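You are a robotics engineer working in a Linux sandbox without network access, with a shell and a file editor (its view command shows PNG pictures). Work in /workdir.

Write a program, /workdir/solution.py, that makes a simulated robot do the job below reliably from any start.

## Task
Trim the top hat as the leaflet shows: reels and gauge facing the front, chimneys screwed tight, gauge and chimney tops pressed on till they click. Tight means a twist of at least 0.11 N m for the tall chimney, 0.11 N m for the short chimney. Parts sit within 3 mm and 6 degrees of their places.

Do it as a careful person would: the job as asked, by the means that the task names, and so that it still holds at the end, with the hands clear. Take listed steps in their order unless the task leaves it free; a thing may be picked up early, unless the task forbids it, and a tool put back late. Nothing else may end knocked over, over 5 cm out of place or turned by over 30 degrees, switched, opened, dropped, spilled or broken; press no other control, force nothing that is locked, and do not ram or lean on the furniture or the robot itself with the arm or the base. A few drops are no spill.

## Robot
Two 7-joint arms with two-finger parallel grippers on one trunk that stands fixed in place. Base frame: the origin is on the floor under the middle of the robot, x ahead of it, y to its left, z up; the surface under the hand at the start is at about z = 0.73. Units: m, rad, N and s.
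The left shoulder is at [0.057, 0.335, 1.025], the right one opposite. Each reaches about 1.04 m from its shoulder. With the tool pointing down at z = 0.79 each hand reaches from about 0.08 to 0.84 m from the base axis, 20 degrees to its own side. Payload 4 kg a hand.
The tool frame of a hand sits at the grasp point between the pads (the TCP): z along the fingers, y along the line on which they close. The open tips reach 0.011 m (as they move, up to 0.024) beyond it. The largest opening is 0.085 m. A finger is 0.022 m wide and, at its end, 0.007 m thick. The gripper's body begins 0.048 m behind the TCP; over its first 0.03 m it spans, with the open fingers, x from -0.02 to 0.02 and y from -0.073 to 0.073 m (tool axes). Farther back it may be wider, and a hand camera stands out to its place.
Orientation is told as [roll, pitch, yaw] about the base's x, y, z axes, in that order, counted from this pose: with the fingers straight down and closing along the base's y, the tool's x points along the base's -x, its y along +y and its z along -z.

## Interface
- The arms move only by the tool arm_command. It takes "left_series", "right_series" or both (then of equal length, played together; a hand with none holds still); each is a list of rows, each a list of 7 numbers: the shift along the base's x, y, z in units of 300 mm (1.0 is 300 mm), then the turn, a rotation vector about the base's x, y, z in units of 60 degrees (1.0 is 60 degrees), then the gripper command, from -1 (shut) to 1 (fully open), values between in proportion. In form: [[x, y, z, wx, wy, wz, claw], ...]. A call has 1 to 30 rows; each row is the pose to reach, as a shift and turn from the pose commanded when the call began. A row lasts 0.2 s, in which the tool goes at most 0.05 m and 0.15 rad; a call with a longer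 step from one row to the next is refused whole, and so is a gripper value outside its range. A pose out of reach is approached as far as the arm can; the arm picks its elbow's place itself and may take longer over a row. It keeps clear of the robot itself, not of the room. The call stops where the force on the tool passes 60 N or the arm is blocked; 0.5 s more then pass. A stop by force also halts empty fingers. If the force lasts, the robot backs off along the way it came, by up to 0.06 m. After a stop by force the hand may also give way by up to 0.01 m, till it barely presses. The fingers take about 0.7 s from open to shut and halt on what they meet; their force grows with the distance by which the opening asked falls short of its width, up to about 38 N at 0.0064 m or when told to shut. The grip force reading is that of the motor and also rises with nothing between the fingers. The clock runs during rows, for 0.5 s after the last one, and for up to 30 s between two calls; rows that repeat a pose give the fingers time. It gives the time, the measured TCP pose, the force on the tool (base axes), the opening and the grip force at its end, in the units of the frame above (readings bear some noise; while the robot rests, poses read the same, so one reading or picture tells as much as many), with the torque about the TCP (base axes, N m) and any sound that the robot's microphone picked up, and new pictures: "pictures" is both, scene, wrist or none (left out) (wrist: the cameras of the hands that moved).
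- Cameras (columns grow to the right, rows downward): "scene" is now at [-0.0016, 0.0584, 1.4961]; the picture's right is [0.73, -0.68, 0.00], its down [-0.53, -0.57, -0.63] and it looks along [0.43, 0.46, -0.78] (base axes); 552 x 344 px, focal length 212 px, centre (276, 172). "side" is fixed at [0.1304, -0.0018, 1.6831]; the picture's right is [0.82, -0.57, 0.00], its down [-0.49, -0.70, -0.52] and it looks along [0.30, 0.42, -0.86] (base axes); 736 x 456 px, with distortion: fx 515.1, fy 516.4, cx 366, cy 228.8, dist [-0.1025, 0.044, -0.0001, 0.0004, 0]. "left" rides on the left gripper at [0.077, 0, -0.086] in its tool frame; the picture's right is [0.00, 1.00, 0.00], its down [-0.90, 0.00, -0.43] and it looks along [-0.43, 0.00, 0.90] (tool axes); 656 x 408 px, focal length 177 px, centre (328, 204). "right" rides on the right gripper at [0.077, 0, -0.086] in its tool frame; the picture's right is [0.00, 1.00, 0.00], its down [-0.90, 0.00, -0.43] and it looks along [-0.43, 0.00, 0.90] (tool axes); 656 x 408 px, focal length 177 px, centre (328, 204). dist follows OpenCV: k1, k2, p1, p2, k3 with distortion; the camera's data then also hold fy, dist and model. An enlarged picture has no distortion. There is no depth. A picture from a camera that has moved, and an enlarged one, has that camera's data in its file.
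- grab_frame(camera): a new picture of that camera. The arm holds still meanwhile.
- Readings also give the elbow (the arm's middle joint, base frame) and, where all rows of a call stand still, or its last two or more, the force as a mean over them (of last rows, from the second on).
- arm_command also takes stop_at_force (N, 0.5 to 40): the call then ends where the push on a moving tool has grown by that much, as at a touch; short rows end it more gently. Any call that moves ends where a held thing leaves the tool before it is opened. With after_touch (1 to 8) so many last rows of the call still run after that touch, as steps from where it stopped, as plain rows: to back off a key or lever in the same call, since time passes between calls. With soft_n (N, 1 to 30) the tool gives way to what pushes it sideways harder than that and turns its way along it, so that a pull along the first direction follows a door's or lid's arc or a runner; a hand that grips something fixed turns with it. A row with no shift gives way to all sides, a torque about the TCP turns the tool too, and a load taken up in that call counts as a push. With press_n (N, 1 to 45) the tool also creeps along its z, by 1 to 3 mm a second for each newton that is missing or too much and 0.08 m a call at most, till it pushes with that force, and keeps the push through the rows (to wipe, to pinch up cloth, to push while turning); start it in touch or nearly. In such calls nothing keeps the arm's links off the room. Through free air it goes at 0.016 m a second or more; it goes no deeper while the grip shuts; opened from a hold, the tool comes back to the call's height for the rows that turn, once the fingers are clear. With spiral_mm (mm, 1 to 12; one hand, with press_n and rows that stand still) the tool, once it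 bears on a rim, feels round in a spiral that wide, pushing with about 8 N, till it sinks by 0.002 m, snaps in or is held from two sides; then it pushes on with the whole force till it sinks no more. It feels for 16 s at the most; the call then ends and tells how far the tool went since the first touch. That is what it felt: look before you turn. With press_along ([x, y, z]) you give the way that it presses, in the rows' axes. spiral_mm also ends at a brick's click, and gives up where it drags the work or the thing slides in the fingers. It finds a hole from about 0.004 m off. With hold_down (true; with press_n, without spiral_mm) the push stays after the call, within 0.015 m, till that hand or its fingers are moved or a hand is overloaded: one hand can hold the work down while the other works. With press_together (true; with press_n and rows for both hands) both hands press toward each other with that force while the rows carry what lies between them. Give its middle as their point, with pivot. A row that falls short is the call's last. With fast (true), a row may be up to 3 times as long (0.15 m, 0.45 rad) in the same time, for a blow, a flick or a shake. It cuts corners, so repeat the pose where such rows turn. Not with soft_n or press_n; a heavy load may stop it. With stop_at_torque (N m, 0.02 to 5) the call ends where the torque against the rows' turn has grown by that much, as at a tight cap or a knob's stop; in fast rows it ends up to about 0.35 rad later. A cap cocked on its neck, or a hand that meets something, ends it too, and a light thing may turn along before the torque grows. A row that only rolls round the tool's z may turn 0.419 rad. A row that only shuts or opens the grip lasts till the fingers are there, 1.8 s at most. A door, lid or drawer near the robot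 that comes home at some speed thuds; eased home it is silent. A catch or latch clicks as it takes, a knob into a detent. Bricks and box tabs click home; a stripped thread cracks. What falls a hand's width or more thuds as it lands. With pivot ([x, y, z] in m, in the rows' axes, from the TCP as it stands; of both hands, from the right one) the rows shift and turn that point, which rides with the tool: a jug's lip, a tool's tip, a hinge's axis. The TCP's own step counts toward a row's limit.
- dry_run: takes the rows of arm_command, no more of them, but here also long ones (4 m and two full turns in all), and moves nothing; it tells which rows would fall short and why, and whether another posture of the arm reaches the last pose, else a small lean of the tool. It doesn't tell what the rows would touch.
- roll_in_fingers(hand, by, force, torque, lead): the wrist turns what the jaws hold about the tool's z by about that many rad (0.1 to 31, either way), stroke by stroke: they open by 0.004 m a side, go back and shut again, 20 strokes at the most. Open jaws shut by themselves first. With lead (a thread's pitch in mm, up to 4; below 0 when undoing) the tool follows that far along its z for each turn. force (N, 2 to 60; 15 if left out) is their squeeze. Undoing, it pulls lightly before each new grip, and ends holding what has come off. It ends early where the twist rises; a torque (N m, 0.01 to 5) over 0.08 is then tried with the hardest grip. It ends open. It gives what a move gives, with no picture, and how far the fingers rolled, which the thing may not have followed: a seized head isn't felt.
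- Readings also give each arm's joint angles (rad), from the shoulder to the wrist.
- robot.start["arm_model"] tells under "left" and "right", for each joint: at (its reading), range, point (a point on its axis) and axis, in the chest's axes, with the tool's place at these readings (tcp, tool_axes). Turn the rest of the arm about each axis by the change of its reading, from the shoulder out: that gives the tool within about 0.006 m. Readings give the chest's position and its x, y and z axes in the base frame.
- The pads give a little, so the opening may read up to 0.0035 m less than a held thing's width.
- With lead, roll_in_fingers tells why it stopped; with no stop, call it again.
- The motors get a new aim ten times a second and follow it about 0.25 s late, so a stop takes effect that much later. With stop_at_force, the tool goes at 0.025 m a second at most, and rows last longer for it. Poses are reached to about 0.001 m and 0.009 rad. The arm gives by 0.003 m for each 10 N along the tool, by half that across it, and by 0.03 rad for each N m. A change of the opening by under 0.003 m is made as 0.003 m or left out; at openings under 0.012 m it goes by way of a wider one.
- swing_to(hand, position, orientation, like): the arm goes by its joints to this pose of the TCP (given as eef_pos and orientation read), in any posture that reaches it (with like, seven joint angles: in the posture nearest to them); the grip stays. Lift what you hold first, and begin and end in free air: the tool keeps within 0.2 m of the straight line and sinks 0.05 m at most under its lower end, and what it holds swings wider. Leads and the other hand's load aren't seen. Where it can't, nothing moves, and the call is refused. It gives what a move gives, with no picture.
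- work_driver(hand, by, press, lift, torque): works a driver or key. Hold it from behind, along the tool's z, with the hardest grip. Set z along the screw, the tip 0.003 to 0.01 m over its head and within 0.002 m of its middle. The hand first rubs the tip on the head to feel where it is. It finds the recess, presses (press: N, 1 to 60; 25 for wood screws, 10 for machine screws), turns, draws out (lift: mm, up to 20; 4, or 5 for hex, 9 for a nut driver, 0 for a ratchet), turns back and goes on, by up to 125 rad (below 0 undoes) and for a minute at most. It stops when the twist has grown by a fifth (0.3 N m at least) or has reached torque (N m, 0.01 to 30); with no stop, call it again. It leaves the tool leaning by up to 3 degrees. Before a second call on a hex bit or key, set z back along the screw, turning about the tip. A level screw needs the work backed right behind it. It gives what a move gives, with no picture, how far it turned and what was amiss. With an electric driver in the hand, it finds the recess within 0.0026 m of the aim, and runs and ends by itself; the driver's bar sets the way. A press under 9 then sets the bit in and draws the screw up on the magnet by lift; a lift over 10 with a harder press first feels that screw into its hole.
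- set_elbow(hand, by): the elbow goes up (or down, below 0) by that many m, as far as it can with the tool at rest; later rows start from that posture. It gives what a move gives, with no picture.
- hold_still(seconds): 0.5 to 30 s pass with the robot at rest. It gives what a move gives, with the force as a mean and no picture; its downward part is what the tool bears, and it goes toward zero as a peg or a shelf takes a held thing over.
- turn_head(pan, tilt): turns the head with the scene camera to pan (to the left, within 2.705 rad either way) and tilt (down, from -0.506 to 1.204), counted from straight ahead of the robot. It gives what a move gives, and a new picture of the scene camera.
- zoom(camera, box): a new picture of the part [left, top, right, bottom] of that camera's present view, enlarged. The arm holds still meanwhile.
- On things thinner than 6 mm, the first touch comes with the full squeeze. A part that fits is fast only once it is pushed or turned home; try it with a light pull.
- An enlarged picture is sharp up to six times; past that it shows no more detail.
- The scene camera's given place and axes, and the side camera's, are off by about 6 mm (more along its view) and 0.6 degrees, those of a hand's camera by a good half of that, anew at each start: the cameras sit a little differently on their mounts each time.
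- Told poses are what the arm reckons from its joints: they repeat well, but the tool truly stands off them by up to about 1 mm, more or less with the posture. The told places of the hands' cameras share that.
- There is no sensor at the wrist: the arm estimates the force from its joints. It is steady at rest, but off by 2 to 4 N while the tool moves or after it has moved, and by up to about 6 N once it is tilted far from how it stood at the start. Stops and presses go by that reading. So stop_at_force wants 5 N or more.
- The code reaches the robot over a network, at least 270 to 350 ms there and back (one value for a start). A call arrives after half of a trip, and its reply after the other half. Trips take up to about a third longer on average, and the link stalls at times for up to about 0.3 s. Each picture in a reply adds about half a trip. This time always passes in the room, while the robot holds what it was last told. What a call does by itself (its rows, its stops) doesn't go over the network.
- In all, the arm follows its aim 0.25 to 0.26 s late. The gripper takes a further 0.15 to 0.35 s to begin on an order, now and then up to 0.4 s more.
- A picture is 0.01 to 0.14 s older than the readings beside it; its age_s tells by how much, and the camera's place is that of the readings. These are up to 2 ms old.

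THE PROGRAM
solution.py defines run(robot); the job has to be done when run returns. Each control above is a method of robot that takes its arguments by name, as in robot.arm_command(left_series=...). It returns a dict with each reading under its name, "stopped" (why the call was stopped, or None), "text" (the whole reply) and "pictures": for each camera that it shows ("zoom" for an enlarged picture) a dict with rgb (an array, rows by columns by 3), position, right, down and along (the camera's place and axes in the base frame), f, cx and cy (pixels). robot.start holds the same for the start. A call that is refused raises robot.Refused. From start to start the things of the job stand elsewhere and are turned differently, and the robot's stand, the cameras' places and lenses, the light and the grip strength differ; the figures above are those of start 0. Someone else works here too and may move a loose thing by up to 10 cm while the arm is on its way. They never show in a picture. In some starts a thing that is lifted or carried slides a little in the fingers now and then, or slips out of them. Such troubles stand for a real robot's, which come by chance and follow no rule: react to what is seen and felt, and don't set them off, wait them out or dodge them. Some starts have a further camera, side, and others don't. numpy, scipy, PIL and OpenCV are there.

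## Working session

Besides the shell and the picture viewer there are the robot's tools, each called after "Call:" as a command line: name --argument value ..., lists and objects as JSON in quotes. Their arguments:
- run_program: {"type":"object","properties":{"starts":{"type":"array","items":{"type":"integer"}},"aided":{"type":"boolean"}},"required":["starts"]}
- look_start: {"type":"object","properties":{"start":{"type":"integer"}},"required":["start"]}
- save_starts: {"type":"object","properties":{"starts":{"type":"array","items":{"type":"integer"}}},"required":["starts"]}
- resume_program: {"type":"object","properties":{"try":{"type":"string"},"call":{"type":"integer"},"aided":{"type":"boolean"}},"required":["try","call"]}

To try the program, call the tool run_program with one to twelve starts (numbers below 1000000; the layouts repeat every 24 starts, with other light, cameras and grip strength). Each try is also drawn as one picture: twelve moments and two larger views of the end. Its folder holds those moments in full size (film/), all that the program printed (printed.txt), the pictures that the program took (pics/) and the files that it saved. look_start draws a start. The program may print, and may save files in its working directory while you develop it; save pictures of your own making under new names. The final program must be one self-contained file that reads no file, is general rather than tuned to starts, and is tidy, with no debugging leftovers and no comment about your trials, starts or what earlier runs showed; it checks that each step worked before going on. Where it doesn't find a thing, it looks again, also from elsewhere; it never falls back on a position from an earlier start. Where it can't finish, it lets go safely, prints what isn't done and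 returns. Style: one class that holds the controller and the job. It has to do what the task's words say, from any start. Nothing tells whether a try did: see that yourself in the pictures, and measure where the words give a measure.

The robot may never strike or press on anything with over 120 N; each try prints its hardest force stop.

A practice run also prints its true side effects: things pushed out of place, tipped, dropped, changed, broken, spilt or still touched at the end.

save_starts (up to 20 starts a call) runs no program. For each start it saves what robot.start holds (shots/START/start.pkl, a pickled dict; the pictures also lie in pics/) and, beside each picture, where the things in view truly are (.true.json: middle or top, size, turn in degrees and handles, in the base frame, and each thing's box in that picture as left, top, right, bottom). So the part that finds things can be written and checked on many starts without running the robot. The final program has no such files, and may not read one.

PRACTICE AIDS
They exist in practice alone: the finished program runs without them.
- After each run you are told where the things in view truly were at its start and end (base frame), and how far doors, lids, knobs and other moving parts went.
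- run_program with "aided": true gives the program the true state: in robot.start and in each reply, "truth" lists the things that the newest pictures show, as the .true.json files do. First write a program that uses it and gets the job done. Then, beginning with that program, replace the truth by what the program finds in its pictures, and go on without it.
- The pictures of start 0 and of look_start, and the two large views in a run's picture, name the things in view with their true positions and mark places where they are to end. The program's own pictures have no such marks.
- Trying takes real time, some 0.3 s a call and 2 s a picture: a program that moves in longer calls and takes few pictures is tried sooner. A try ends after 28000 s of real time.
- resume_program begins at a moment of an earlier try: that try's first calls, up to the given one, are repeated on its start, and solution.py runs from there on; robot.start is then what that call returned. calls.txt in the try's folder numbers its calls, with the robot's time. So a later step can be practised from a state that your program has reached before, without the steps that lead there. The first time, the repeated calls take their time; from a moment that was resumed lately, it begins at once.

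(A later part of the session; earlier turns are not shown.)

```bash
cd /workdir; cat src/s3_kit.py src/s4_motion.py
```

```text
# ---------------------------------------------------------------- the kit (mm and degrees)

TABLE, BOARD_TOP = 0.730, 0.739
UPRIGHT = turn(X * 90 * DEG)
PEGS = [polar(114, angle) for angle in (-142, -116, -90, -64, -38)]
TUBES = [polar(102, angle) for angle in (38, 142)]
STUDS = [at(34, 15.7), at(-34, 15.7)]
BOSS = at(0, -22)
PAD_SPOTS = [(0, 4, 0.0), (0, 8, 0.05), (0, 12, 0.15), (0, 16, 0.4), (0, 19, 0.8), (6, 20, 1.5), (-6, 20, 1.5)]
PAD_EDGES = [(5.5, 16.5, 0.0), (-5.5, 16.5, 0.0)]


def handle(frame, width, pitches, azimuths=(0,), cost=0.0, spots=PAD_SPOTS):
    """Ways to pinch a part across `width`: (tool pose in the part's frame, width, cost) for each."""
    return [(frame @ at(0, 0, 0, azimuth) @ turn(Y * pitch * DEG) @ at(0, 0, 0, flip) @ FINGERS_DOWN
             @ at(-across, 0, -deep), width * MM, cost + extra)
            for azimuth, pitch, flip, (across, deep, extra) in itertools.product(azimuths, pitches, (0, 180), spots)]


def shape(solids, holds=(), fold=1, rests=((0, 0),), mark=(0, 0, 0), holder=None, drags=()):
    """A kind of thing.

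    fold: how many turns about its axis look alike; rests: (tilt, roll) of the ways it lies on a table;
    mark: its most striking spot; holder: the stand in which it is kept upright;
    drags: further holds that are too weak to lift it by.
    """
    lifts, holds = np.arange(len(holds) + len(drags)) < len(holds), [*holds, *drags]
    points = skin(solids, 6 * MM) if max(solid.size for solid in solids) < 0.12 else np.zeros((1, 3))
    twins = np.array([at(0, 0, 0, 360 * k / fold) for k in range(fold)])
    lying = [turn(Y * tipped * DEG) @ turn(Z * roll * DEG) @ at(*-np.array(mark)) for tipped, roll in rests]
    return Record(solids=solids, points=points, fold=fold, twins=twins, holder=holder, mark=np.array(mark) * MM,
                  rests=[raised(rest, -apply(rest, points)[:, 2].min()) for rest in lying],
                  grasps=np.array([twins @ hold[0] for hold in holds]), lifts=lifts,
                  widths=np.array([hold[1] for hold in holds]), costs=np.array([hold[2] for hold in holds]))


def chimney(height):
    flange = height - 12.2
    solids = [rod(13.75, 0, 16.7, "brass"), rod(10.75, 16.7, flange, "copper", rims="none"),
              rod(13, flange, flange + 3, "copper"), rod(4.8, flange + 3, height, "copper")]
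    holds = handle(at(0, 0, 11), 27.5, ANY_PITCH) + handle(at(0, 0, flange), 26, ANY_PITCH, cost=1.0)
    return shape(solids, holds, 24, [(0, 0), (90.8, 0)], (0, 0, height * 0.4))


ANY_PITCH, STEEP, FLATTER, ANY_SIDE = range(0, 136, 15), range(0, 51, 10), range(0, 61, 10), range(0, 360, 15)
TAB = [(-21, -9.5), (-21, 9.5)] + [9.5 * polar(1, angle)[:2, 0] for angle in range(-90, 91, 30)]
BLADE = [(side * half, z) for side in (-1, 1)
         for half, z in ((2, 43), (9, 53), (13, 72), (12.5, 90), (8.5, 108), (0, 122))]

BOARD = shape([box((-430, 430), (-165, 165), (-9, 0), "wood"), box((-900, 900), (-200, 700), (-60, -9))])
CARD = shape([box((-210, 210), (0, 305), (-1.5, 0), "paper", at(0, 0, 1) @ turn(X * 60 * DEG)),
              box((-210, 210), (0, 193), (0, 2), "paper")])
HAT = shape([rod(140, 0, 4, None), rod(89.5, 4, 90, "felt", top=85, rims="top"), rod(82, 90, 91.5, None),
             *(rod(4, 91.5, 109.2, "brass", frame=stud, rims="none") for stud in STUDS),
             *(rod(4, 109.2, 110, "brass", top=3.2, frame=stud, rims="top") for stud in STUDS)])
BAND = shape([rod(93, 0, 34, "leather", bore=90), *(rod(2.7, 2.5, 28, "brass", frame=peg) for peg in PEGS),
              *(slab(TAB, 0, 2.5, "brass", peg) for peg in PEGS),
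              *(rod(7.3, 0, 34, "brass", bore=5.4, frame=tube) for tube in TUBES)],
             [hold for angle in (-129, -103, -77, -51) for pitch in (15, 20, 25, 30, 40, 50, 58) for hold in
              handle(polar(111, angle, 15), 56.7, [pitch], spots=[(0, 8.2 + pitch / 8.5, 0.3 * (pitch < 20))])],
             drags=[hold for angle in range(-165, 180, 15) for hold in
                    handle(polar(91.5, angle, 26) @ at(0, 0, 0, 90), 3, FLATTER, (0, 180), 1.0, PAD_EDGES)]
             + [hold for tube in TUBES for hold in
                handle(raised(tube, 22 * MM), 14.6, FLATTER[2:], (-10, 0, 10), 1.5, PAD_EDGES)])
PLATE = shape([box((-52, 52), (-38, 38), (0, 4), "brass"), rod(10, 4, 19, "brass", bore=5.5, frame=BOSS),
               *(rod(5, 4, 4.1, "hole", frame=at(x, 20), rims="top") for x in (-34, 34))],
              handle(raised(BOSS, 14 * MM), 20, STEEP, ANY_SIDE, spots=PAD_SPOTS[3:]), mark=(0, -22, 12))
REEL = shape([rod(13.9, 0, 2, "wood", bore=3.3), rod(13.2, 2, 34, "thread", rims="none"),
              rod(13.9, 34, 36, "wood", bore=3.3)],
             handle(at(0, 0, 18), 27.5, ANY_PITCH), 24, [(0, 0), (90, 0)], (0, 0, 18))
SHORT, TALL = chimney(46), chimney(68)
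CONE = shape([rod(9, 0, 12.5, "brass"), rod(17, 12.5, 13.8, "brass"), rod(17, 13.8, 24, "brass", top=1.5, rims="none")],
             handle(at(0, 0, 13), 34, range(0, 166, 15)), 24, [(0, 0), (57, 0), (144, 0)], (0, 0, 12))
BALL = shape([rod(9, 0, 10, "steel"), sphere(11, 15.5, "steel")],
             handle(at(0, 0, 15), 22, ANY_PITCH), 24, [(0, 0), (85, 0)], (0, 0, 13))
DIAL = at(0, 0, 41) @ UPRIGHT
LOW_HOLDER, HIGH_HOLDER = (shape([rod(11, 0, height, "wood", bore=4.5)], fold=24) for height in (12, 22))
GAUGE = shape([rod(4, 0, 16, "brass"), rod(6.5, 16, 23, "brass"), rod(18.5, -6.5, 6.8, "brass", frame=DIAL),
               rod(16.5, 6.8, 6.9, "face", frame=DIAL, rims="top")],
              handle(at(0, 0, 41), 14, range(0, 61, 10), (0, 180)) + handle(at(0, 0, 41), 38, ANY_PITCH, (90, 270), 0.5),
              rests=[(90, 90), (90, -90)], mark=(0, 0, 38), holder=LOW_HOLDER)
FEATHER = shape([rod(3.8, 0, 28, "brass"), rod(7, 28, 39, "brass"), rod(7, 39, 43, "brass", top=2, rims="none"),
                 slab(BLADE, -1.2, 1.2, "copper", UPRIGHT)],
                handle(at(0, 0, 103), 2.4, range(0, 61, 10), spots=PAD_SPOTS[:4])
                + handle(at(0, 0, 33.5), 14, (45, 60, 75, 90), (90,), 2.0),
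                2, [(90, 90)], (0, 0, 34), HIGH_HOLDER)


def seat(kind, carrier, pose, entry, joint=None):
    """A part's place on its carrier, how far it slides on (mm) and how it is made fast."""
    return Record(shape=kind, carrier=carrier, pose=pose, entry=entry * MM, joint=joint)


COLOURS = ("red", "yellow", "green", "blue", "purple")
LEAFLET = {
    "band": seat(BAND, "hat", at(0, 0, 4), 88),
    **{colour + " reel": seat(REEL, "band", raised(peg, 2.5 * MM), 25.5) for colour, peg in zip(COLOURS, PEGS)},
    "plate": seat(PLATE, "hat", at(0, -4.3, 91.5), 18.5),
    "short chimney": seat(SHORT, "hat", raised(STUDS[0], 95.5 * MM), 14.5, "screw"),
    "tall chimney": seat(TALL, "hat", raised(STUDS[1], 95.5 * MM), 14.5, "screw"),
    "cone": seat(CONE, "tall chimney", at(0, 0, 58.5), 9.5, "click"),
    "ball": seat(BALL, "short chimney", at(0, 0, 36.5), 9.5, "click"),
    "gauge": seat(GAUGE, "plate", raised(BOSS, 4 * MM), 15, "click"),
    "right feather": seat(FEATHER, "band", TUBES[0] @ at(0, 0, 6, 90), 28),
    "left feather": seat(FEATHER, "band", TUBES[1] @ at(0, 0, 6, 90), 28),
}
KIT = {**{name: place.shape for name, place in LEAFLET.items()},
       "gauge holder": LOW_HOLDER, "first feather holder": HIGH_HOLDER, "second feather holder": HIGH_HOLDER}
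# ---------------------------------------------------------------- arm and hand

UPPER_ARM, FOREARM, WRIST = 0.4208, 0.3143, 0.3095
SHORTEST, LONGEST, SWIVEL = 0.26, 0.727, 45 * DEG
SHOULDERS = {"left": np.array([0.06, 0.33, 1.025]), "right": np.array([0.06, -0.33, 1.025])}
SIDES = {"left": 1, "right": -1}
PARKED = [-1.95, 0.5, -1.95, 1.73, 0.45, 1.62, 0.0]
CAMERA = shift(0.077, 0, -0.086) @ turn(Y * -25.5 * DEG) @ turn(Z * 90 * DEG)
HAND_BODY = [box((-30, 30), (-42, 42), (-100, -80)), box((-56, -30), (-17, 17), (-117, -81)),
             rod(45, -380, -100, None), box((30, 97), (-21, 21), (-120, -80)), box((30, 85), (-45, 45), (-200, -145))]


@functools.cache
def hand_solids(width):
    """Fingers and palm in the tool's frame, at an opening in whole mm."""
    half, tip = width / 2, np.interp(width, (28, 50, 76, 85), (24, 21.4, 14.5, 11))
    out, back = (np.interp(width, (0, 27, 85), values) for values in ((63, 67, 71), (-62, -70, -88)))
    sideways = turn(unit(X + Y + Z) * 120 * DEG)
    finger = [box((-11, 11), (half, half + 7), (tip - 37.5, tip)),
              box((-7.5, 7.5), (half + 7, half + 13), (tip - 38, tip - 6)),
              slab([(half + 2, tip - 38), (half + 28, tip - 38), (half + 31, tip - 48), (out, back + 5),
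                    (out - 6, back - 10), (30, -95), (12, -70)], -14, 14, None, sideways),
              slab([(half + 8, tip - 45), (half + 20, tip - 45), (20, -85), (8, -75)], -19.5, 19.5, None, sideways)]
    return [*finger, *placed(finger, at(0, 0, 0, 180)), box((-20, 20), (-25, 25), (-80, -48))]


@functools.cache
def hand_points(width, spacing):
    solids = hand_solids(width)
    return np.concatenate([skin(solids[0:2] + solids[4:6], spacing), skin(solids[2:4] + solids[6:], 2 * spacing),
                           skin(HAND_BODY, 0.022)])


@functools.cache
def hand_corners(width):
    return np.concatenate([apply(s.frame, [(*corner, z) for corner in s.corners for z in s.z])
                           for s in hand_solids(width) + HAND_BODY if not s.round])


def elbow_circle(hand, poses):
    """The wrist, and the middle and the upward and outward radii of the circle on which the elbow can lie."""
    wrist = poses[..., :3, 3] - WRIST * poses[..., :3, 2] - SHOULDERS[hand]
    stretch = np.linalg.norm(wrist, axis=-1, keepdims=True)
    out = wrist / stretch
    along = np.minimum((UPPER_ARM ** 2 + stretch ** 2 - FOREARM ** 2) / (2 * stretch), UPPER_ARM)
    up = unit(Z - out * out[..., 2:]) * np.sqrt(UPPER_ARM ** 2 - along ** 2)
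    return wrist, out * along, up, np.cross(up, out) * SIDES[hand]


def arm_state(hand, poses):
    """Stretch (shoulder to wrist), wrist bend and spin of the hand for tool poses, with the elbow swung out."""
    axis, side = poses[..., :3, 2], poses[..., :3, 0]
    wrist, middle, up, aside = elbow_circle(hand, poses)
    forearm = unit(wrist - middle - up * np.cos(SWIVEL) - aside * np.sin(SWIVEL))
    cosine = np.sum(forearm * axis, -1)
    outward = unit(forearm - axis * cosine[..., None])
    spin = np.arctan2(np.sum(np.cross(outward, side) * axis, -1), np.sum(outward * side, -1))
    return np.linalg.norm(wrist, axis=-1), np.arccos(np.clip(cosine, -1, 1)), spin


def strain(hand, poses):
    """How awkward tool poses are for the arm; infinite where it can't take them."""
    stretch, bend, spin = arm_state(hand, poses)
    lean = np.arccos(np.clip(-poses[..., 2, 2], -1, 1))
    wrist = poses[..., :3, 3] - WRIST * poses[..., :3, 2]
    able = ((stretch < LONGEST) & (stretch > SHORTEST) & (bend > 0.45) & (bend < 1.95) & (abs(spin) < 2.55)
            & (lean < 63 * DEG) & (np.hypot(wrist[..., 0], wrist[..., 1]) > 0.2) & (wrist[..., 0] > 0.08))
    cost = ((lean / 45 / DEG) ** 2 + (np.maximum(stretch - 0.69, 0) / 0.04) ** 2
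            + (np.maximum(0.32 - stretch, 0) / 0.06) ** 2 + (spin / 3) ** 4 + 2 * np.maximum(-poses[..., 2, 0], 0))
    return np.where(able, cost, np.inf)


def within_reach(hand, pose):
    """The pose, shifted level toward or away from the shoulder as far as the arm needs."""
    wrist = pose[:3, 3] - WRIST * pose[:3, 2] - SHOULDERS[hand]
    level = wrist * (1, 1, 0)
    length = np.clip(np.linalg.norm(wrist), SHORTEST + MM, LONGEST - MM)
    return shift(unit(level) * np.sqrt(max(length ** 2 - wrist[2] ** 2, 0)) - level) @ pose


def with_spin(hand, pose, spin):
    return pose @ turn(Z * (spin - arm_state(hand, pose)[2]))


def arc(hand, start, end, spin):
    """Poses from start to end on which wrist, tool axis and spin all change evenly."""
    wrists = [pose[:3, 3] - WRIST * pose[:3, 2] for pose in (start, end)]
    normal = np.cross(start[:3, 2], end[:3, 2])
    swing = unit(normal) * np.arctan2(np.linalg.norm(normal), start[:3, 2] @ end[:3, 2])
    last_spin = arm_state(hand, end)[2]
    extent = np.linalg.norm(wrists[1] - wrists[0]) + WRIST * np.linalg.norm(swing)
    poses = []
    for share in np.linspace(0, 1, int(max(extent / 0.02, abs(last_spin - spin) / 0.2)) + 2):
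        pose = turn(swing * share) @ start
        pose[:3, 3] = wrists[0] + (wrists[1] - wrists[0]) * share + WRIST * pose[:3, 2]
        poses.append(with_spin(hand, within_reach(hand, pose), spin + (last_spin - spin) * share))
    return poses


def paced(poses, speed, rate):
    """Poses 0.2 s apart along a path, at most at that speed and turning rate, easing in and out."""
    steps = [difference(a, b) for a, b in zip(poses, poses[1:])]
    cost = np.cumsum([0] + [max(np.linalg.norm(d) / speed, np.linalg.norm(w) / rate, 1e-9) / 0.2
                            for d, w in steps])
    count = int(np.ceil(cost[-1] + 1)) if cost[-1] > 0.5 else 1
    weights = np.ones(count)
    weights[[0, -1]] = 0.5
    rows = []
    for mark in np.cumsum(weights) / weights.sum() * cost[-1]:
        i = min(np.searchsorted(cost, mark), len(cost) - 1)
        rows.append(between(poses[i - 1], poses[i], (mark - cost[i - 1]) / (cost[i] - cost[i - 1])))
    return rows


def leaning(lean, azimuth, yaw):
    """A tool orientation whose wrist leans toward the azimuth."""
    return turn(lean * np.array([-np.sin(azimuth), np.cos(azimuth), 0])) @ turn(Z * yaw) @ FINGERS_DOWN


ATTITUDES = np.array([leaning(lean * DEG, azimuth * DEG, yaw * DEG) for lean in range(0, 61, 10)
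                      for azimuth in (range(0, 360, 20) if lean else [0]) for yaw in range(0, 360, 20)])
```

```bash
cd /workdir; cat src/s5_see.py src/s6_find.py
```

```text
# ---------------------------------------------------------------- pictures

def camera_pose(picture):
    pose = shift(picture["position"])
    pose[:3, :3] = Rotation.from_matrix(np.column_stack([picture[k] for k in ("right", "down", "along")])).as_matrix()
    return pose


def make_view(picture, camera, screens=()):
    """A picture with its camera's pose, the solids in front of the scene and the fields that searches read."""
    rgb = picture["rgb"]
    smooth = cv2.GaussianBlur(np.log(rgb.astype(np.float32) + 30), (0, 0), 0.9)
    gx, gy = (cv2.Sobel(smooth, cv2.CV_32F, *order, scale=1 / 8) for order in ((1, 0), (0, 1)))
    xx, yy, xy = (np.sum(product, 2) for product in (gx * gx, gy * gy, gx * gy))
    noise = max(float(np.percentile(xx + yy, 40)), 2e-5)
    gradient = np.dstack([xx - yy, 2 * xy, xx + yy])
    return Record(rgb=rgb, camera=camera, f=picture["f"], centre=np.array([picture["cx"], picture["cy"]]) - 0.5,
                  size=np.array(rgb.shape[1::-1]), screens=screens, gradient=gradient, noise=noise, smaller={},
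                  grain=gradient[..., :2] / (gradient[..., 2:] + 12 * noise))


def reduced(view, point, pixel):
    """The view, made smaller till a pixel covers about that length at the point."""
    factor = round(2 * pixel * view.f / np.linalg.norm(point - view.camera[:3, 3])) / 2
    if factor <= 1:
        return view
    if factor not in view.smaller:
        cx, cy = (view.centre + 0.5) / factor
        rgb = cv2.resize(view.rgb, None, fx=1 / factor, fy=1 / factor, interpolation=cv2.INTER_AREA)
        view.smaller[factor] = make_view(dict(rgb=rgb, f=view.f / factor, cx=cx, cy=cy), None)
    return Record(**{**vars(view.smaller[factor]), "camera": view.camera, "screens": view.screens})


def project(view, points, camera=None):
    camera = view.camera if camera is None else camera
    q = (points - camera[:3, 3]) @ camera[:3, :3]
    return view.centre + view.f * q[..., :2] / np.maximum(q[..., 2:], 1e-3)


def inside(view, pixels, border=3):
    return np.all((pixels > border) & (pixels < view.size - 1 - border), -1)


def sample(field, pixels):
    grid = pixels.astype(np.float32).reshape(-1, pixels.shape[-2], 2)
    return cv2.remap(field, grid, None, cv2.INTER_LINEAR).reshape(*pixels.shape[:-1], -1)


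def seen_edges(view, solids, pose, pitch, screens=()):
    """Visible edge points about `pitch` pixels apart, their pixels and the edges' normals there."""
    eye, solids = view.camera[:3, 3], placed(solids, pose)
    spacing = pitch * np.linalg.norm(solids[-1].middle - eye) / view.f
    points, directions = edges(solids, eye, spacing, [*view.screens, *screens])
    pixels = project(view, points)
    tangent = unit(project(view, points + directions * 1e-4) - pixels)
    return points, pixels, tangent[:, ::-1] * (1, -1)


def doubled(normals):
    return np.column_stack([normals[:, 0] ** 2 - normals[:, 1] ** 2, 2 * normals[:, 0] * normals[:, 1]])


def match_edges(view, pixels, normals, reach):
    """For each edge point the offset along its normal of the picture's likeliest edge, and its quality."""
    steps = np.arange(-int(2 * reach) - 2, int(2 * reach) + 3)
    g = sample(view.gradient, pixels[:, None] + steps[:, None] * normals[:, None])
    aligned = np.sum(g[..., :2] * doubled(normals)[:, None], -1)
    strength = np.sqrt(np.maximum(aligned + g[..., 2], 0))
    before, here, after = strength[:, :-2], strength[:, 1:-1], strength[:, 2:]
    quality = np.maximum(aligned / (g[..., 2] + 12 * view.noise), 0)[:, 1:-1] ** 2
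    quality *= (here >= before) & (here > after)
    best = np.argmax(quality * here ** 0.3 * np.exp(-0.5 * (steps[1:-1] / reach) ** 2), 1)
    rows = np.arange(len(best))
    a, b, c = before[rows, best], here[rows, best], after[rows, best]
    return steps[1:-1][best] + np.clip(0.5 * (a - c) / (a - 2 * b + c - 1e-12), -0.5, 0.5), quality[rows, best]


def fit_edges(views, solids, model, spread, screens=(), reaches=(6, 4, 2.5, 1.5, 1.5)):
    """Finds the parameters with which the solids' edges lie on the pictures' edges.

    model(parameters) gives the solids' pose and each view's camera; `spread` is how far each
    parameter is likely to be from zero. Returns the parameters and the share of edges that fit.
    """
    spread, x = np.array(spread), np.zeros(len(spread))
    share = 0.0
    for reach in reaches:
        pose, cameras = model(x * spread)
        matches = []
        for view, camera in zip(views, cameras):
            view = Record(**{**vars(view), "camera": camera})
            points, pixels, normals = seen_edges(view, solids, pose, 4, screens)
            keep = inside(view, pixels, 2 * reach + 3)
            if keep.sum() < 12:
                return x * spread, 0.0
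            offset, quality = match_edges(view, pixels[keep], normals[keep], reach)
            goal = pixels[keep] + offset[:, None] * normals[keep]
            matches.append((apply(inverse(pose), points[keep]), goal, normals[keep], quality))
        quality = np.concatenate([match[3] for match in matches])

        def misfit(x):
            pose, cameras = model(x * spread)
            return np.concatenate([np.sum((project(view, apply(pose, points), camera) - goal) * normals, 1)
                                   for view, camera, (points, goal, normals, _) in zip(views, cameras, matches)])

        error = misfit(x)
        slope = np.column_stack([(misfit(x + 1e-3 * e) - error) * 1e3 for e in np.eye(len(x))])
        step = np.zeros(len(x))
        for _ in range(6):
            weight = 0.15 * quality / (1 + ((error + slope @ step) / (0.6 * reach)) ** 2) ** 2
            step = -np.linalg.solve(slope.T @ (slope * weight[:, None]) + np.eye(len(x)),
                                    slope.T @ (weight * error) + x)
        x = x + step
        share = np.mean(np.sqrt(quality) * np.exp(-0.5 * (misfit(x) / 1.3) ** 2))
    return x * spread, share


def fit_pose(views, solids, pose, spread, screens=(), **options):
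    """Refines a pose; `spread` is the doubt about its shift and its turn. Views may disagree by a little."""
    views = [reduced(view, apply(pose, solids[-1].middle), 0.45 * MM) for view in views]

    def model(x):
        slips = np.reshape(x[6:], (-1, 2)) if len(views) > 1 else [(0, 0)]
        return nudge(pose, x[:6]), [view.camera @ shift(*slip, 0) for view, slip in zip(views, slips)]

    step, share = fit_edges(views, solids, model, [*spread, *[0.6 * MM] * (2 * len(views) * (len(views) > 1))],
                            screens, **options)
    return nudge(pose, step[:6]), share


def grid(radius, step, axis=Z):
    """Offsets that fill a square across the axis."""
    marks = np.arange(-int(radius / step), int(radius / step) + 1) * step
    return np.stack(np.meshgrid(marks, marks), -1).reshape(-1, 2) @ np.eye(3)[axis == 0]


def search(views, solids, poses, offsets, step, screens=()):
    """How well the pictures' grain runs along the solids' edges, for each pose shifted by each offset."""
    total, count = np.zeros((2, len(poses), len(offsets)))
    for view in views:
        view = reduced(view, apply(poses[0], solids[-1].middle), step / 1.7)
        moves = np.float32(offsets @ view.camera[:3, :3])[:, None]
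        for k, pose in enumerate(poses):
            points, _, normals = seen_edges(view, solids, pose, 3, screens)
            if len(points):
                q = np.float32(apply(inverse(view.camera), points)) + moves
                pixels = q[..., :2] * (view.f / np.maximum(q[..., 2:], 1e-3)) + np.float32(view.centre)
                total[k] += sample(view.grain, pixels).reshape(len(offsets), -1) @ np.float32(doubled(normals)).ravel()
                count[k] += inside(view, pixels, 0).sum(1)
    return total / (count + 0.25 * count.max() + 10)


def turned(pose, point, swing, solids, step, axis=Z):
    """The pose turned about a point by up to `swing` either way, in turns that move the solids by a step."""
    arm = max(np.linalg.norm(np.cross(apply(pose, s.middle) - point, axis)) + 0.7 * s.size for s in solids)
    count = int(swing * arm / (1.5 * step) + 0.5)
    return [turn(axis * swing * k / max(count, 1), point) @ pose for k in range(-count, count + 1)]


def track(views, solids, poses, radius, step, spread, screens=(), axis=Z):
    """Searches round the poses, then fits; returns the best pose and the share of edges that fit."""
    offsets = grid(radius, step, axis)
    scores = search(views, solids, poses, offsets, step, screens) - 0.03 * np.linalg.norm(offsets, axis=1) / radius
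    which, where = np.unravel_index(np.argmax(scores), scores.shape)
    return fit_pose(views, solids, shift(offsets[where]) @ poses[which], spread, screens)


# ---------------------------------------------------------------- finding things, and ways to move them

# Rounds of looking: places of the camera, and the spots it takes pictures of (mm on the board).
SURVEY = [([(170, -150), (420, -30), (300, 230)], [(130, -110), (370, -110), (190, 90), (400, 90), (290, 250)]),
          ([(-200, -120), (-300, 70)], [(-320, 0)]),
          ([(-150, -170), (90, -150)], [(-150, -120), (0, -130), (0, 60)]),
          ([(520, 20), (430, 280)], [(520, -80), (520, 160), (420, 360)]),
          ([(-300, 170), (-420, -80)], [(-340, 240), (-500, 100), (-460, -110)])]
HUES = {"red reel": 2, "yellow reel": 48, "green reel": 115, "blue reel": 224, "purple reel": 297}
LYING_FLAT = np.array([4 * MM, 4 * MM, 0.2 * MM, 0.1 * DEG, 0.1 * DEG, 3 * DEG])
LYING_ANYHOW = np.array([4 * MM, 4 * MM, 1.5 * MM, 4 * DEG, 4 * DEG, 4 * DEG])


def likely_hats(views):
    """The poses at which wide pictures show the outline of a hat best."""
    solids = [rod(140, 0, 5, "felt", rims="top"), HAT.solids[1]]
    offsets, found = grid(0.05, 0.008), []
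    for x, y in itertools.product(np.arange(0.25, 1.1, 0.1), np.arange(-0.8, 0.9, 0.1)):
        pose = flat_pose(x, y, BOARD_TOP)
        scores = search(views, solids, [pose], offsets, 0.008)[0]
        found.append((scores.max(), shift(offsets[scores.argmax()]) @ pose))
    poses = []
    for score, pose in sorted(found, key=lambda pair: -pair[0]):
        if score > 0.18 and all(np.linalg.norm(pose[:3, 3] - other[:3, 3]) > 0.08 for other in poses):
            poses.append(pose)
    return poses[:2]


def band_sightings(views, spots, screens):
    """Where the band may lie near the spots: (share of edges that fit, shape, pose, False)."""
    offsets, found = grid(0.04, 0.004), []
    for tile in np.concatenate([spot + grid(0.16, 0.08) for spot in spots]):
        scores = search(views, BAND.solids[:1], [shift(tile)], offsets, 0.004, screens)[0]
        found.append((scores.max(), shift(tile + offsets[scores.argmax()])))
    score, pose = max(found, key=lambda pair: pair[0])
    if score < 0.15:
        return []
    pose, _ = fit_pose(views, BAND.solids[:1], pose, LYING_FLAT, screens)
    poses = [pose @ at(0, 0, 0, yaw) for yaw in np.arange(0, 360, 1.5)]
    scores = search(views, BAND.solids[1:], poses, grid(2 * MM, 2 * MM), 2 * MM, placed(BAND.solids[:1], pose))
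    pose, share = fit_pose(views, BAND.solids, poses[scores.max(1).argmax()], LYING_FLAT, screens)
    return [(share, BAND, flat_pose(*pose[:2, 3], BOARD_TOP, heading(pose)), False)]


def peaks(points, scores, least, most):
    """The points with the highest scores, 2 cm apart at least."""
    spots, scores = [], scores.copy()
    while len(spots) < most and scores.max() > least:
        spots.append(points[scores.argmax()])
        scores[np.linalg.norm(points - spots[-1], axis=1) < 0.02] = -np.inf
    return spots


def in_sight(view, points, screens, margin=0.15 * MM):
    return inside(view, project(view, points)) & ~hidden([*screens, *view.screens], points, view.camera[:3, 3], margin)


def busy_spots(views, points, known, most):
    """The points over which the pictures show edges that run every way and belong to nothing known."""
    total, count = np.zeros((2, len(points)))
    over = points + 0.014 * Z
    for view in views:
        shown = in_sight(view, over, known)
        if not shown.any():
            continue
        middle = np.median(over[shown], 0)
        view = reduced(view, middle, MM)
        grain, scale = view.grain.copy(), view.f / np.linalg.norm(middle - view.camera[:3, 3])
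        for solid in view.screens:
            cv2.fillConvexPoly(grain, cv2.convexHull(np.int32(project(view, surface(solid, 0.02)))), (0, 0))
        pixels = project(view, edges(known, view.camera[:3, 3], 2 * MM)[0])
        for pixel in pixels[inside(view, pixels, 0)]:
            cv2.circle(grain, np.int32(pixel + 0.5).tolist(), 3, (0, 0), -1)
        grain *= np.linalg.norm(grain, axis=2, keepdims=True)
        busy = (cv2.GaussianBlur(np.linalg.norm(grain, axis=2), (0, 0), 8 * MM * scale)
                - np.linalg.norm(cv2.GaussianBlur(grain, (0, 0), 8 * MM * scale), axis=2))
        total += shown * np.sqrt(np.maximum(sample(busy, project(view, over)[:, None])[:, 0, 0], 0))
        count += shown
    return peaks(points, total / (count + 0.3), 0.12, most)


def gleam(view, points):
    """By how much a picture is whiter at the points than anywhere on a ring of a ball's size round them."""
    white = cv2.GaussianBlur(np.log(view.rgb.min(2) + np.float32(30)), (0, 0), 2)
    ring = circle(12 * MM, 0, 6 * MM)[0] @ view.camera[:3, :3].T
    values = sample(white, project(view, points[:, None] + np.vstack([np.zeros(3), ring])))[..., 0]
    return values[:, 0] - values[:, 1:].max(1)


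def gleaming_spots(views, points, known, most):
    over = points + 0.023 * Z
    scores = [np.clip(gleam(view, over), 0, 0.2) * in_sight(view, over, known, -2 * MM) for view in views]
    return peaks(points, np.sum(scores, 0), 0.05, most)


def tint(views, points, screens, normals=None, palest=256):
    """The median chroma at points of a surface, as a complex number whose angle is the hue; 0 if unseen."""
    colours = []
    for view in views:
        shown = in_sight(view, points, screens, -1.5 * MM)
        if normals is not None:
            shown &= np.sum(unit(view.camera[:3, 3] - points) * normals, 1) > 0.25
        pixels = sample(view.rgb, project(view, points)[:, None])[shown, 0]
        colours += list(pixels[pixels.min(1) < palest])
    if len(colours) < 5:
        return 0j
    chroma = np.log(np.array(colours) + 10.0) @ np.exp(2j * np.pi / 3 * np.arange(3))
    return complex(np.median(chroma.real), np.median(chroma.imag))


def reel_name(views, pose, screens):
    """The name of the reel at a pose, after the colour of its thread; None if that isn't to be seen."""
    points = np.concatenate([circle(13 * MM, z * MM, 3 * MM)[0] for z in (10, 14, 18, 22)])
    chroma = tint(views, apply(pose, points), screens + placed(REEL.solids[::2], pose),
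                  unit(points * (1, 1, 0)) @ pose[:3, :3].T)
    if abs(chroma) > 0.2:
        return min(HUES, key=lambda name: abs(wrap(np.angle(chroma) - HUES[name] * DEG)))


def face_forward(views, pose, screens):
    """The gauge's pose, turned about if that puts its pale face, not its brass back, where the model has it."""
    disc = apply(DIAL, circle(9 * MM, 7 * MM, 2 * MM)[0])
    poses = [pose, pose @ at(0, 0, 0, 180)]
    return min(poses, key=lambda side: abs(tint(views, apply(side, disc), screens, -side[:3, 1])) or 0.55)


def evidence(views, kind, pose, share, screens):
    """How sure it is that a part is there, by the share of its edges that fit and by its looks.

    The ball mirrors what is round it, so its outline is faint; its white highlight gives it away.
    """
    if kind is not BALL and kind is not CONE:
        return share
    core = apply(pose, kind.mark + 0.6 * (kind.points - kind.mark))
    chroma = tint(views, core, screens, palest=170)
    if kind is CONE:
        return share * (abs(chroma) > 0.25 and 33 * DEG < np.angle(chroma) < 70 * DEG)
    gleams = [gleam(view, core).max() for view in views if in_sight(view, core, screens).mean() > 0.7]
    return (share + 0.25) * (bool(gleams) and np.median(gleams) > 0.04 and abs(chroma) < 0.45)


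def views_of(views, point):
    """From each place of the camera the picture that shows a point best."""
    views = [view for view in views if inside(view, project(view, point), 25)]
    views = sorted(views, key=lambda view: -np.max(abs(project(view, point) / view.size - 0.5)))
    return list({view.camera[:3, 3].round(2).tobytes(): view for view in views}.values())


def part_sightings(views, kinds, spot, lying, screens):
    """The best fits of the kinds at a spot: (evidence, shape, pose, whether in a holder)."""
    screens = [solid for solid in screens if np.linalg.norm(solid.middle - spot) < solid.size + 0.15]
    views = [view for view in views_of(views, spot + 0.014 * Z) if in_sight(view, spot[None] + 0.014 * Z, screens)[0]]
    offsets, found = grid(0.022 if lying else 0.016, 0.002), []
    for kind in kinds if views else ():
        ways = [(rest, kind.solids) for rest in kind.rests if (tilt(rest) > DEG) == lying]
        if kind.holder and not lying:
            ways = [(np.eye(4), kind.holder.solids + kind.solids)]
        for rest, solids in ways:
            count = 1 if kind.fold > 2 and not lying else 48 if kind is PLATE else 24
            poses = [shift(spot) @ at(0, 0, 0, 360 * k / count) @ rest for k in range(count)]
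            scores = search(views, solids, poses, offsets, 0.002, screens)
            scores[:, np.linalg.norm(offsets, axis=1) > 0.01] *= kind is not BALL
            which, where = np.unravel_index(scores.argmax(), scores.shape)
            found.append((scores.max(), kind, solids, shift(offsets[where]) @ poses[which]))
    sightings = []
    for score, kind, solids, pose in sorted(found, key=lambda entry: -entry[0])[:3]:
        if score > 0.15 or kind is BALL:
            spread = LYING_ANYHOW * (1, 1, 2, 1, 1, 1.5) if lying or kind is PLATE else LYING_FLAT * (1, 1, 1, 1, 1, 3)
            pose, share = fit_pose(views, solids, pose, spread, screens)
            pose = face_forward(views, pose, screens) if kind is GAUGE else pose
            share = evidence(views, kind, pose, share, screens) - 0.1 * (len(views) < 2) - 0.08 * (lying and kind is BALL)
            sightings.append((share, kind, pose, solids is not kind.solids))
    return sightings


def cheapest_chain(cost, penalty=5.0, most=3):
    """The cheapest moves (from, to, hold) from node 0 to node 1, given each hold's cost at each node."""
    to_go = np.where(np.arange(len(cost)) == 1, 0.0, np.inf)
    levels = []
    for _ in range(most if len(cost) > 2 else 1):
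        arrive = cost + to_go[:, None]
        ends, leave = arrive.argmin(0), cost + arrive.min(0)
        holds, to_go = leave.argmin(1), leave.min(1) + penalty
        levels.append((ends, holds, to_go[0]))
        to_go[:2] = np.inf
    count = int(np.argmin([level[2] for level in levels]))
    if np.isinf(levels[count][2]):
        return []
    chain, node = [], 0
    for ends, holds, _ in levels[count::-1]:
        chain.append((node, ends[holds[node]], holds[node]))
        node = chain[-1][1]
    return chain
```

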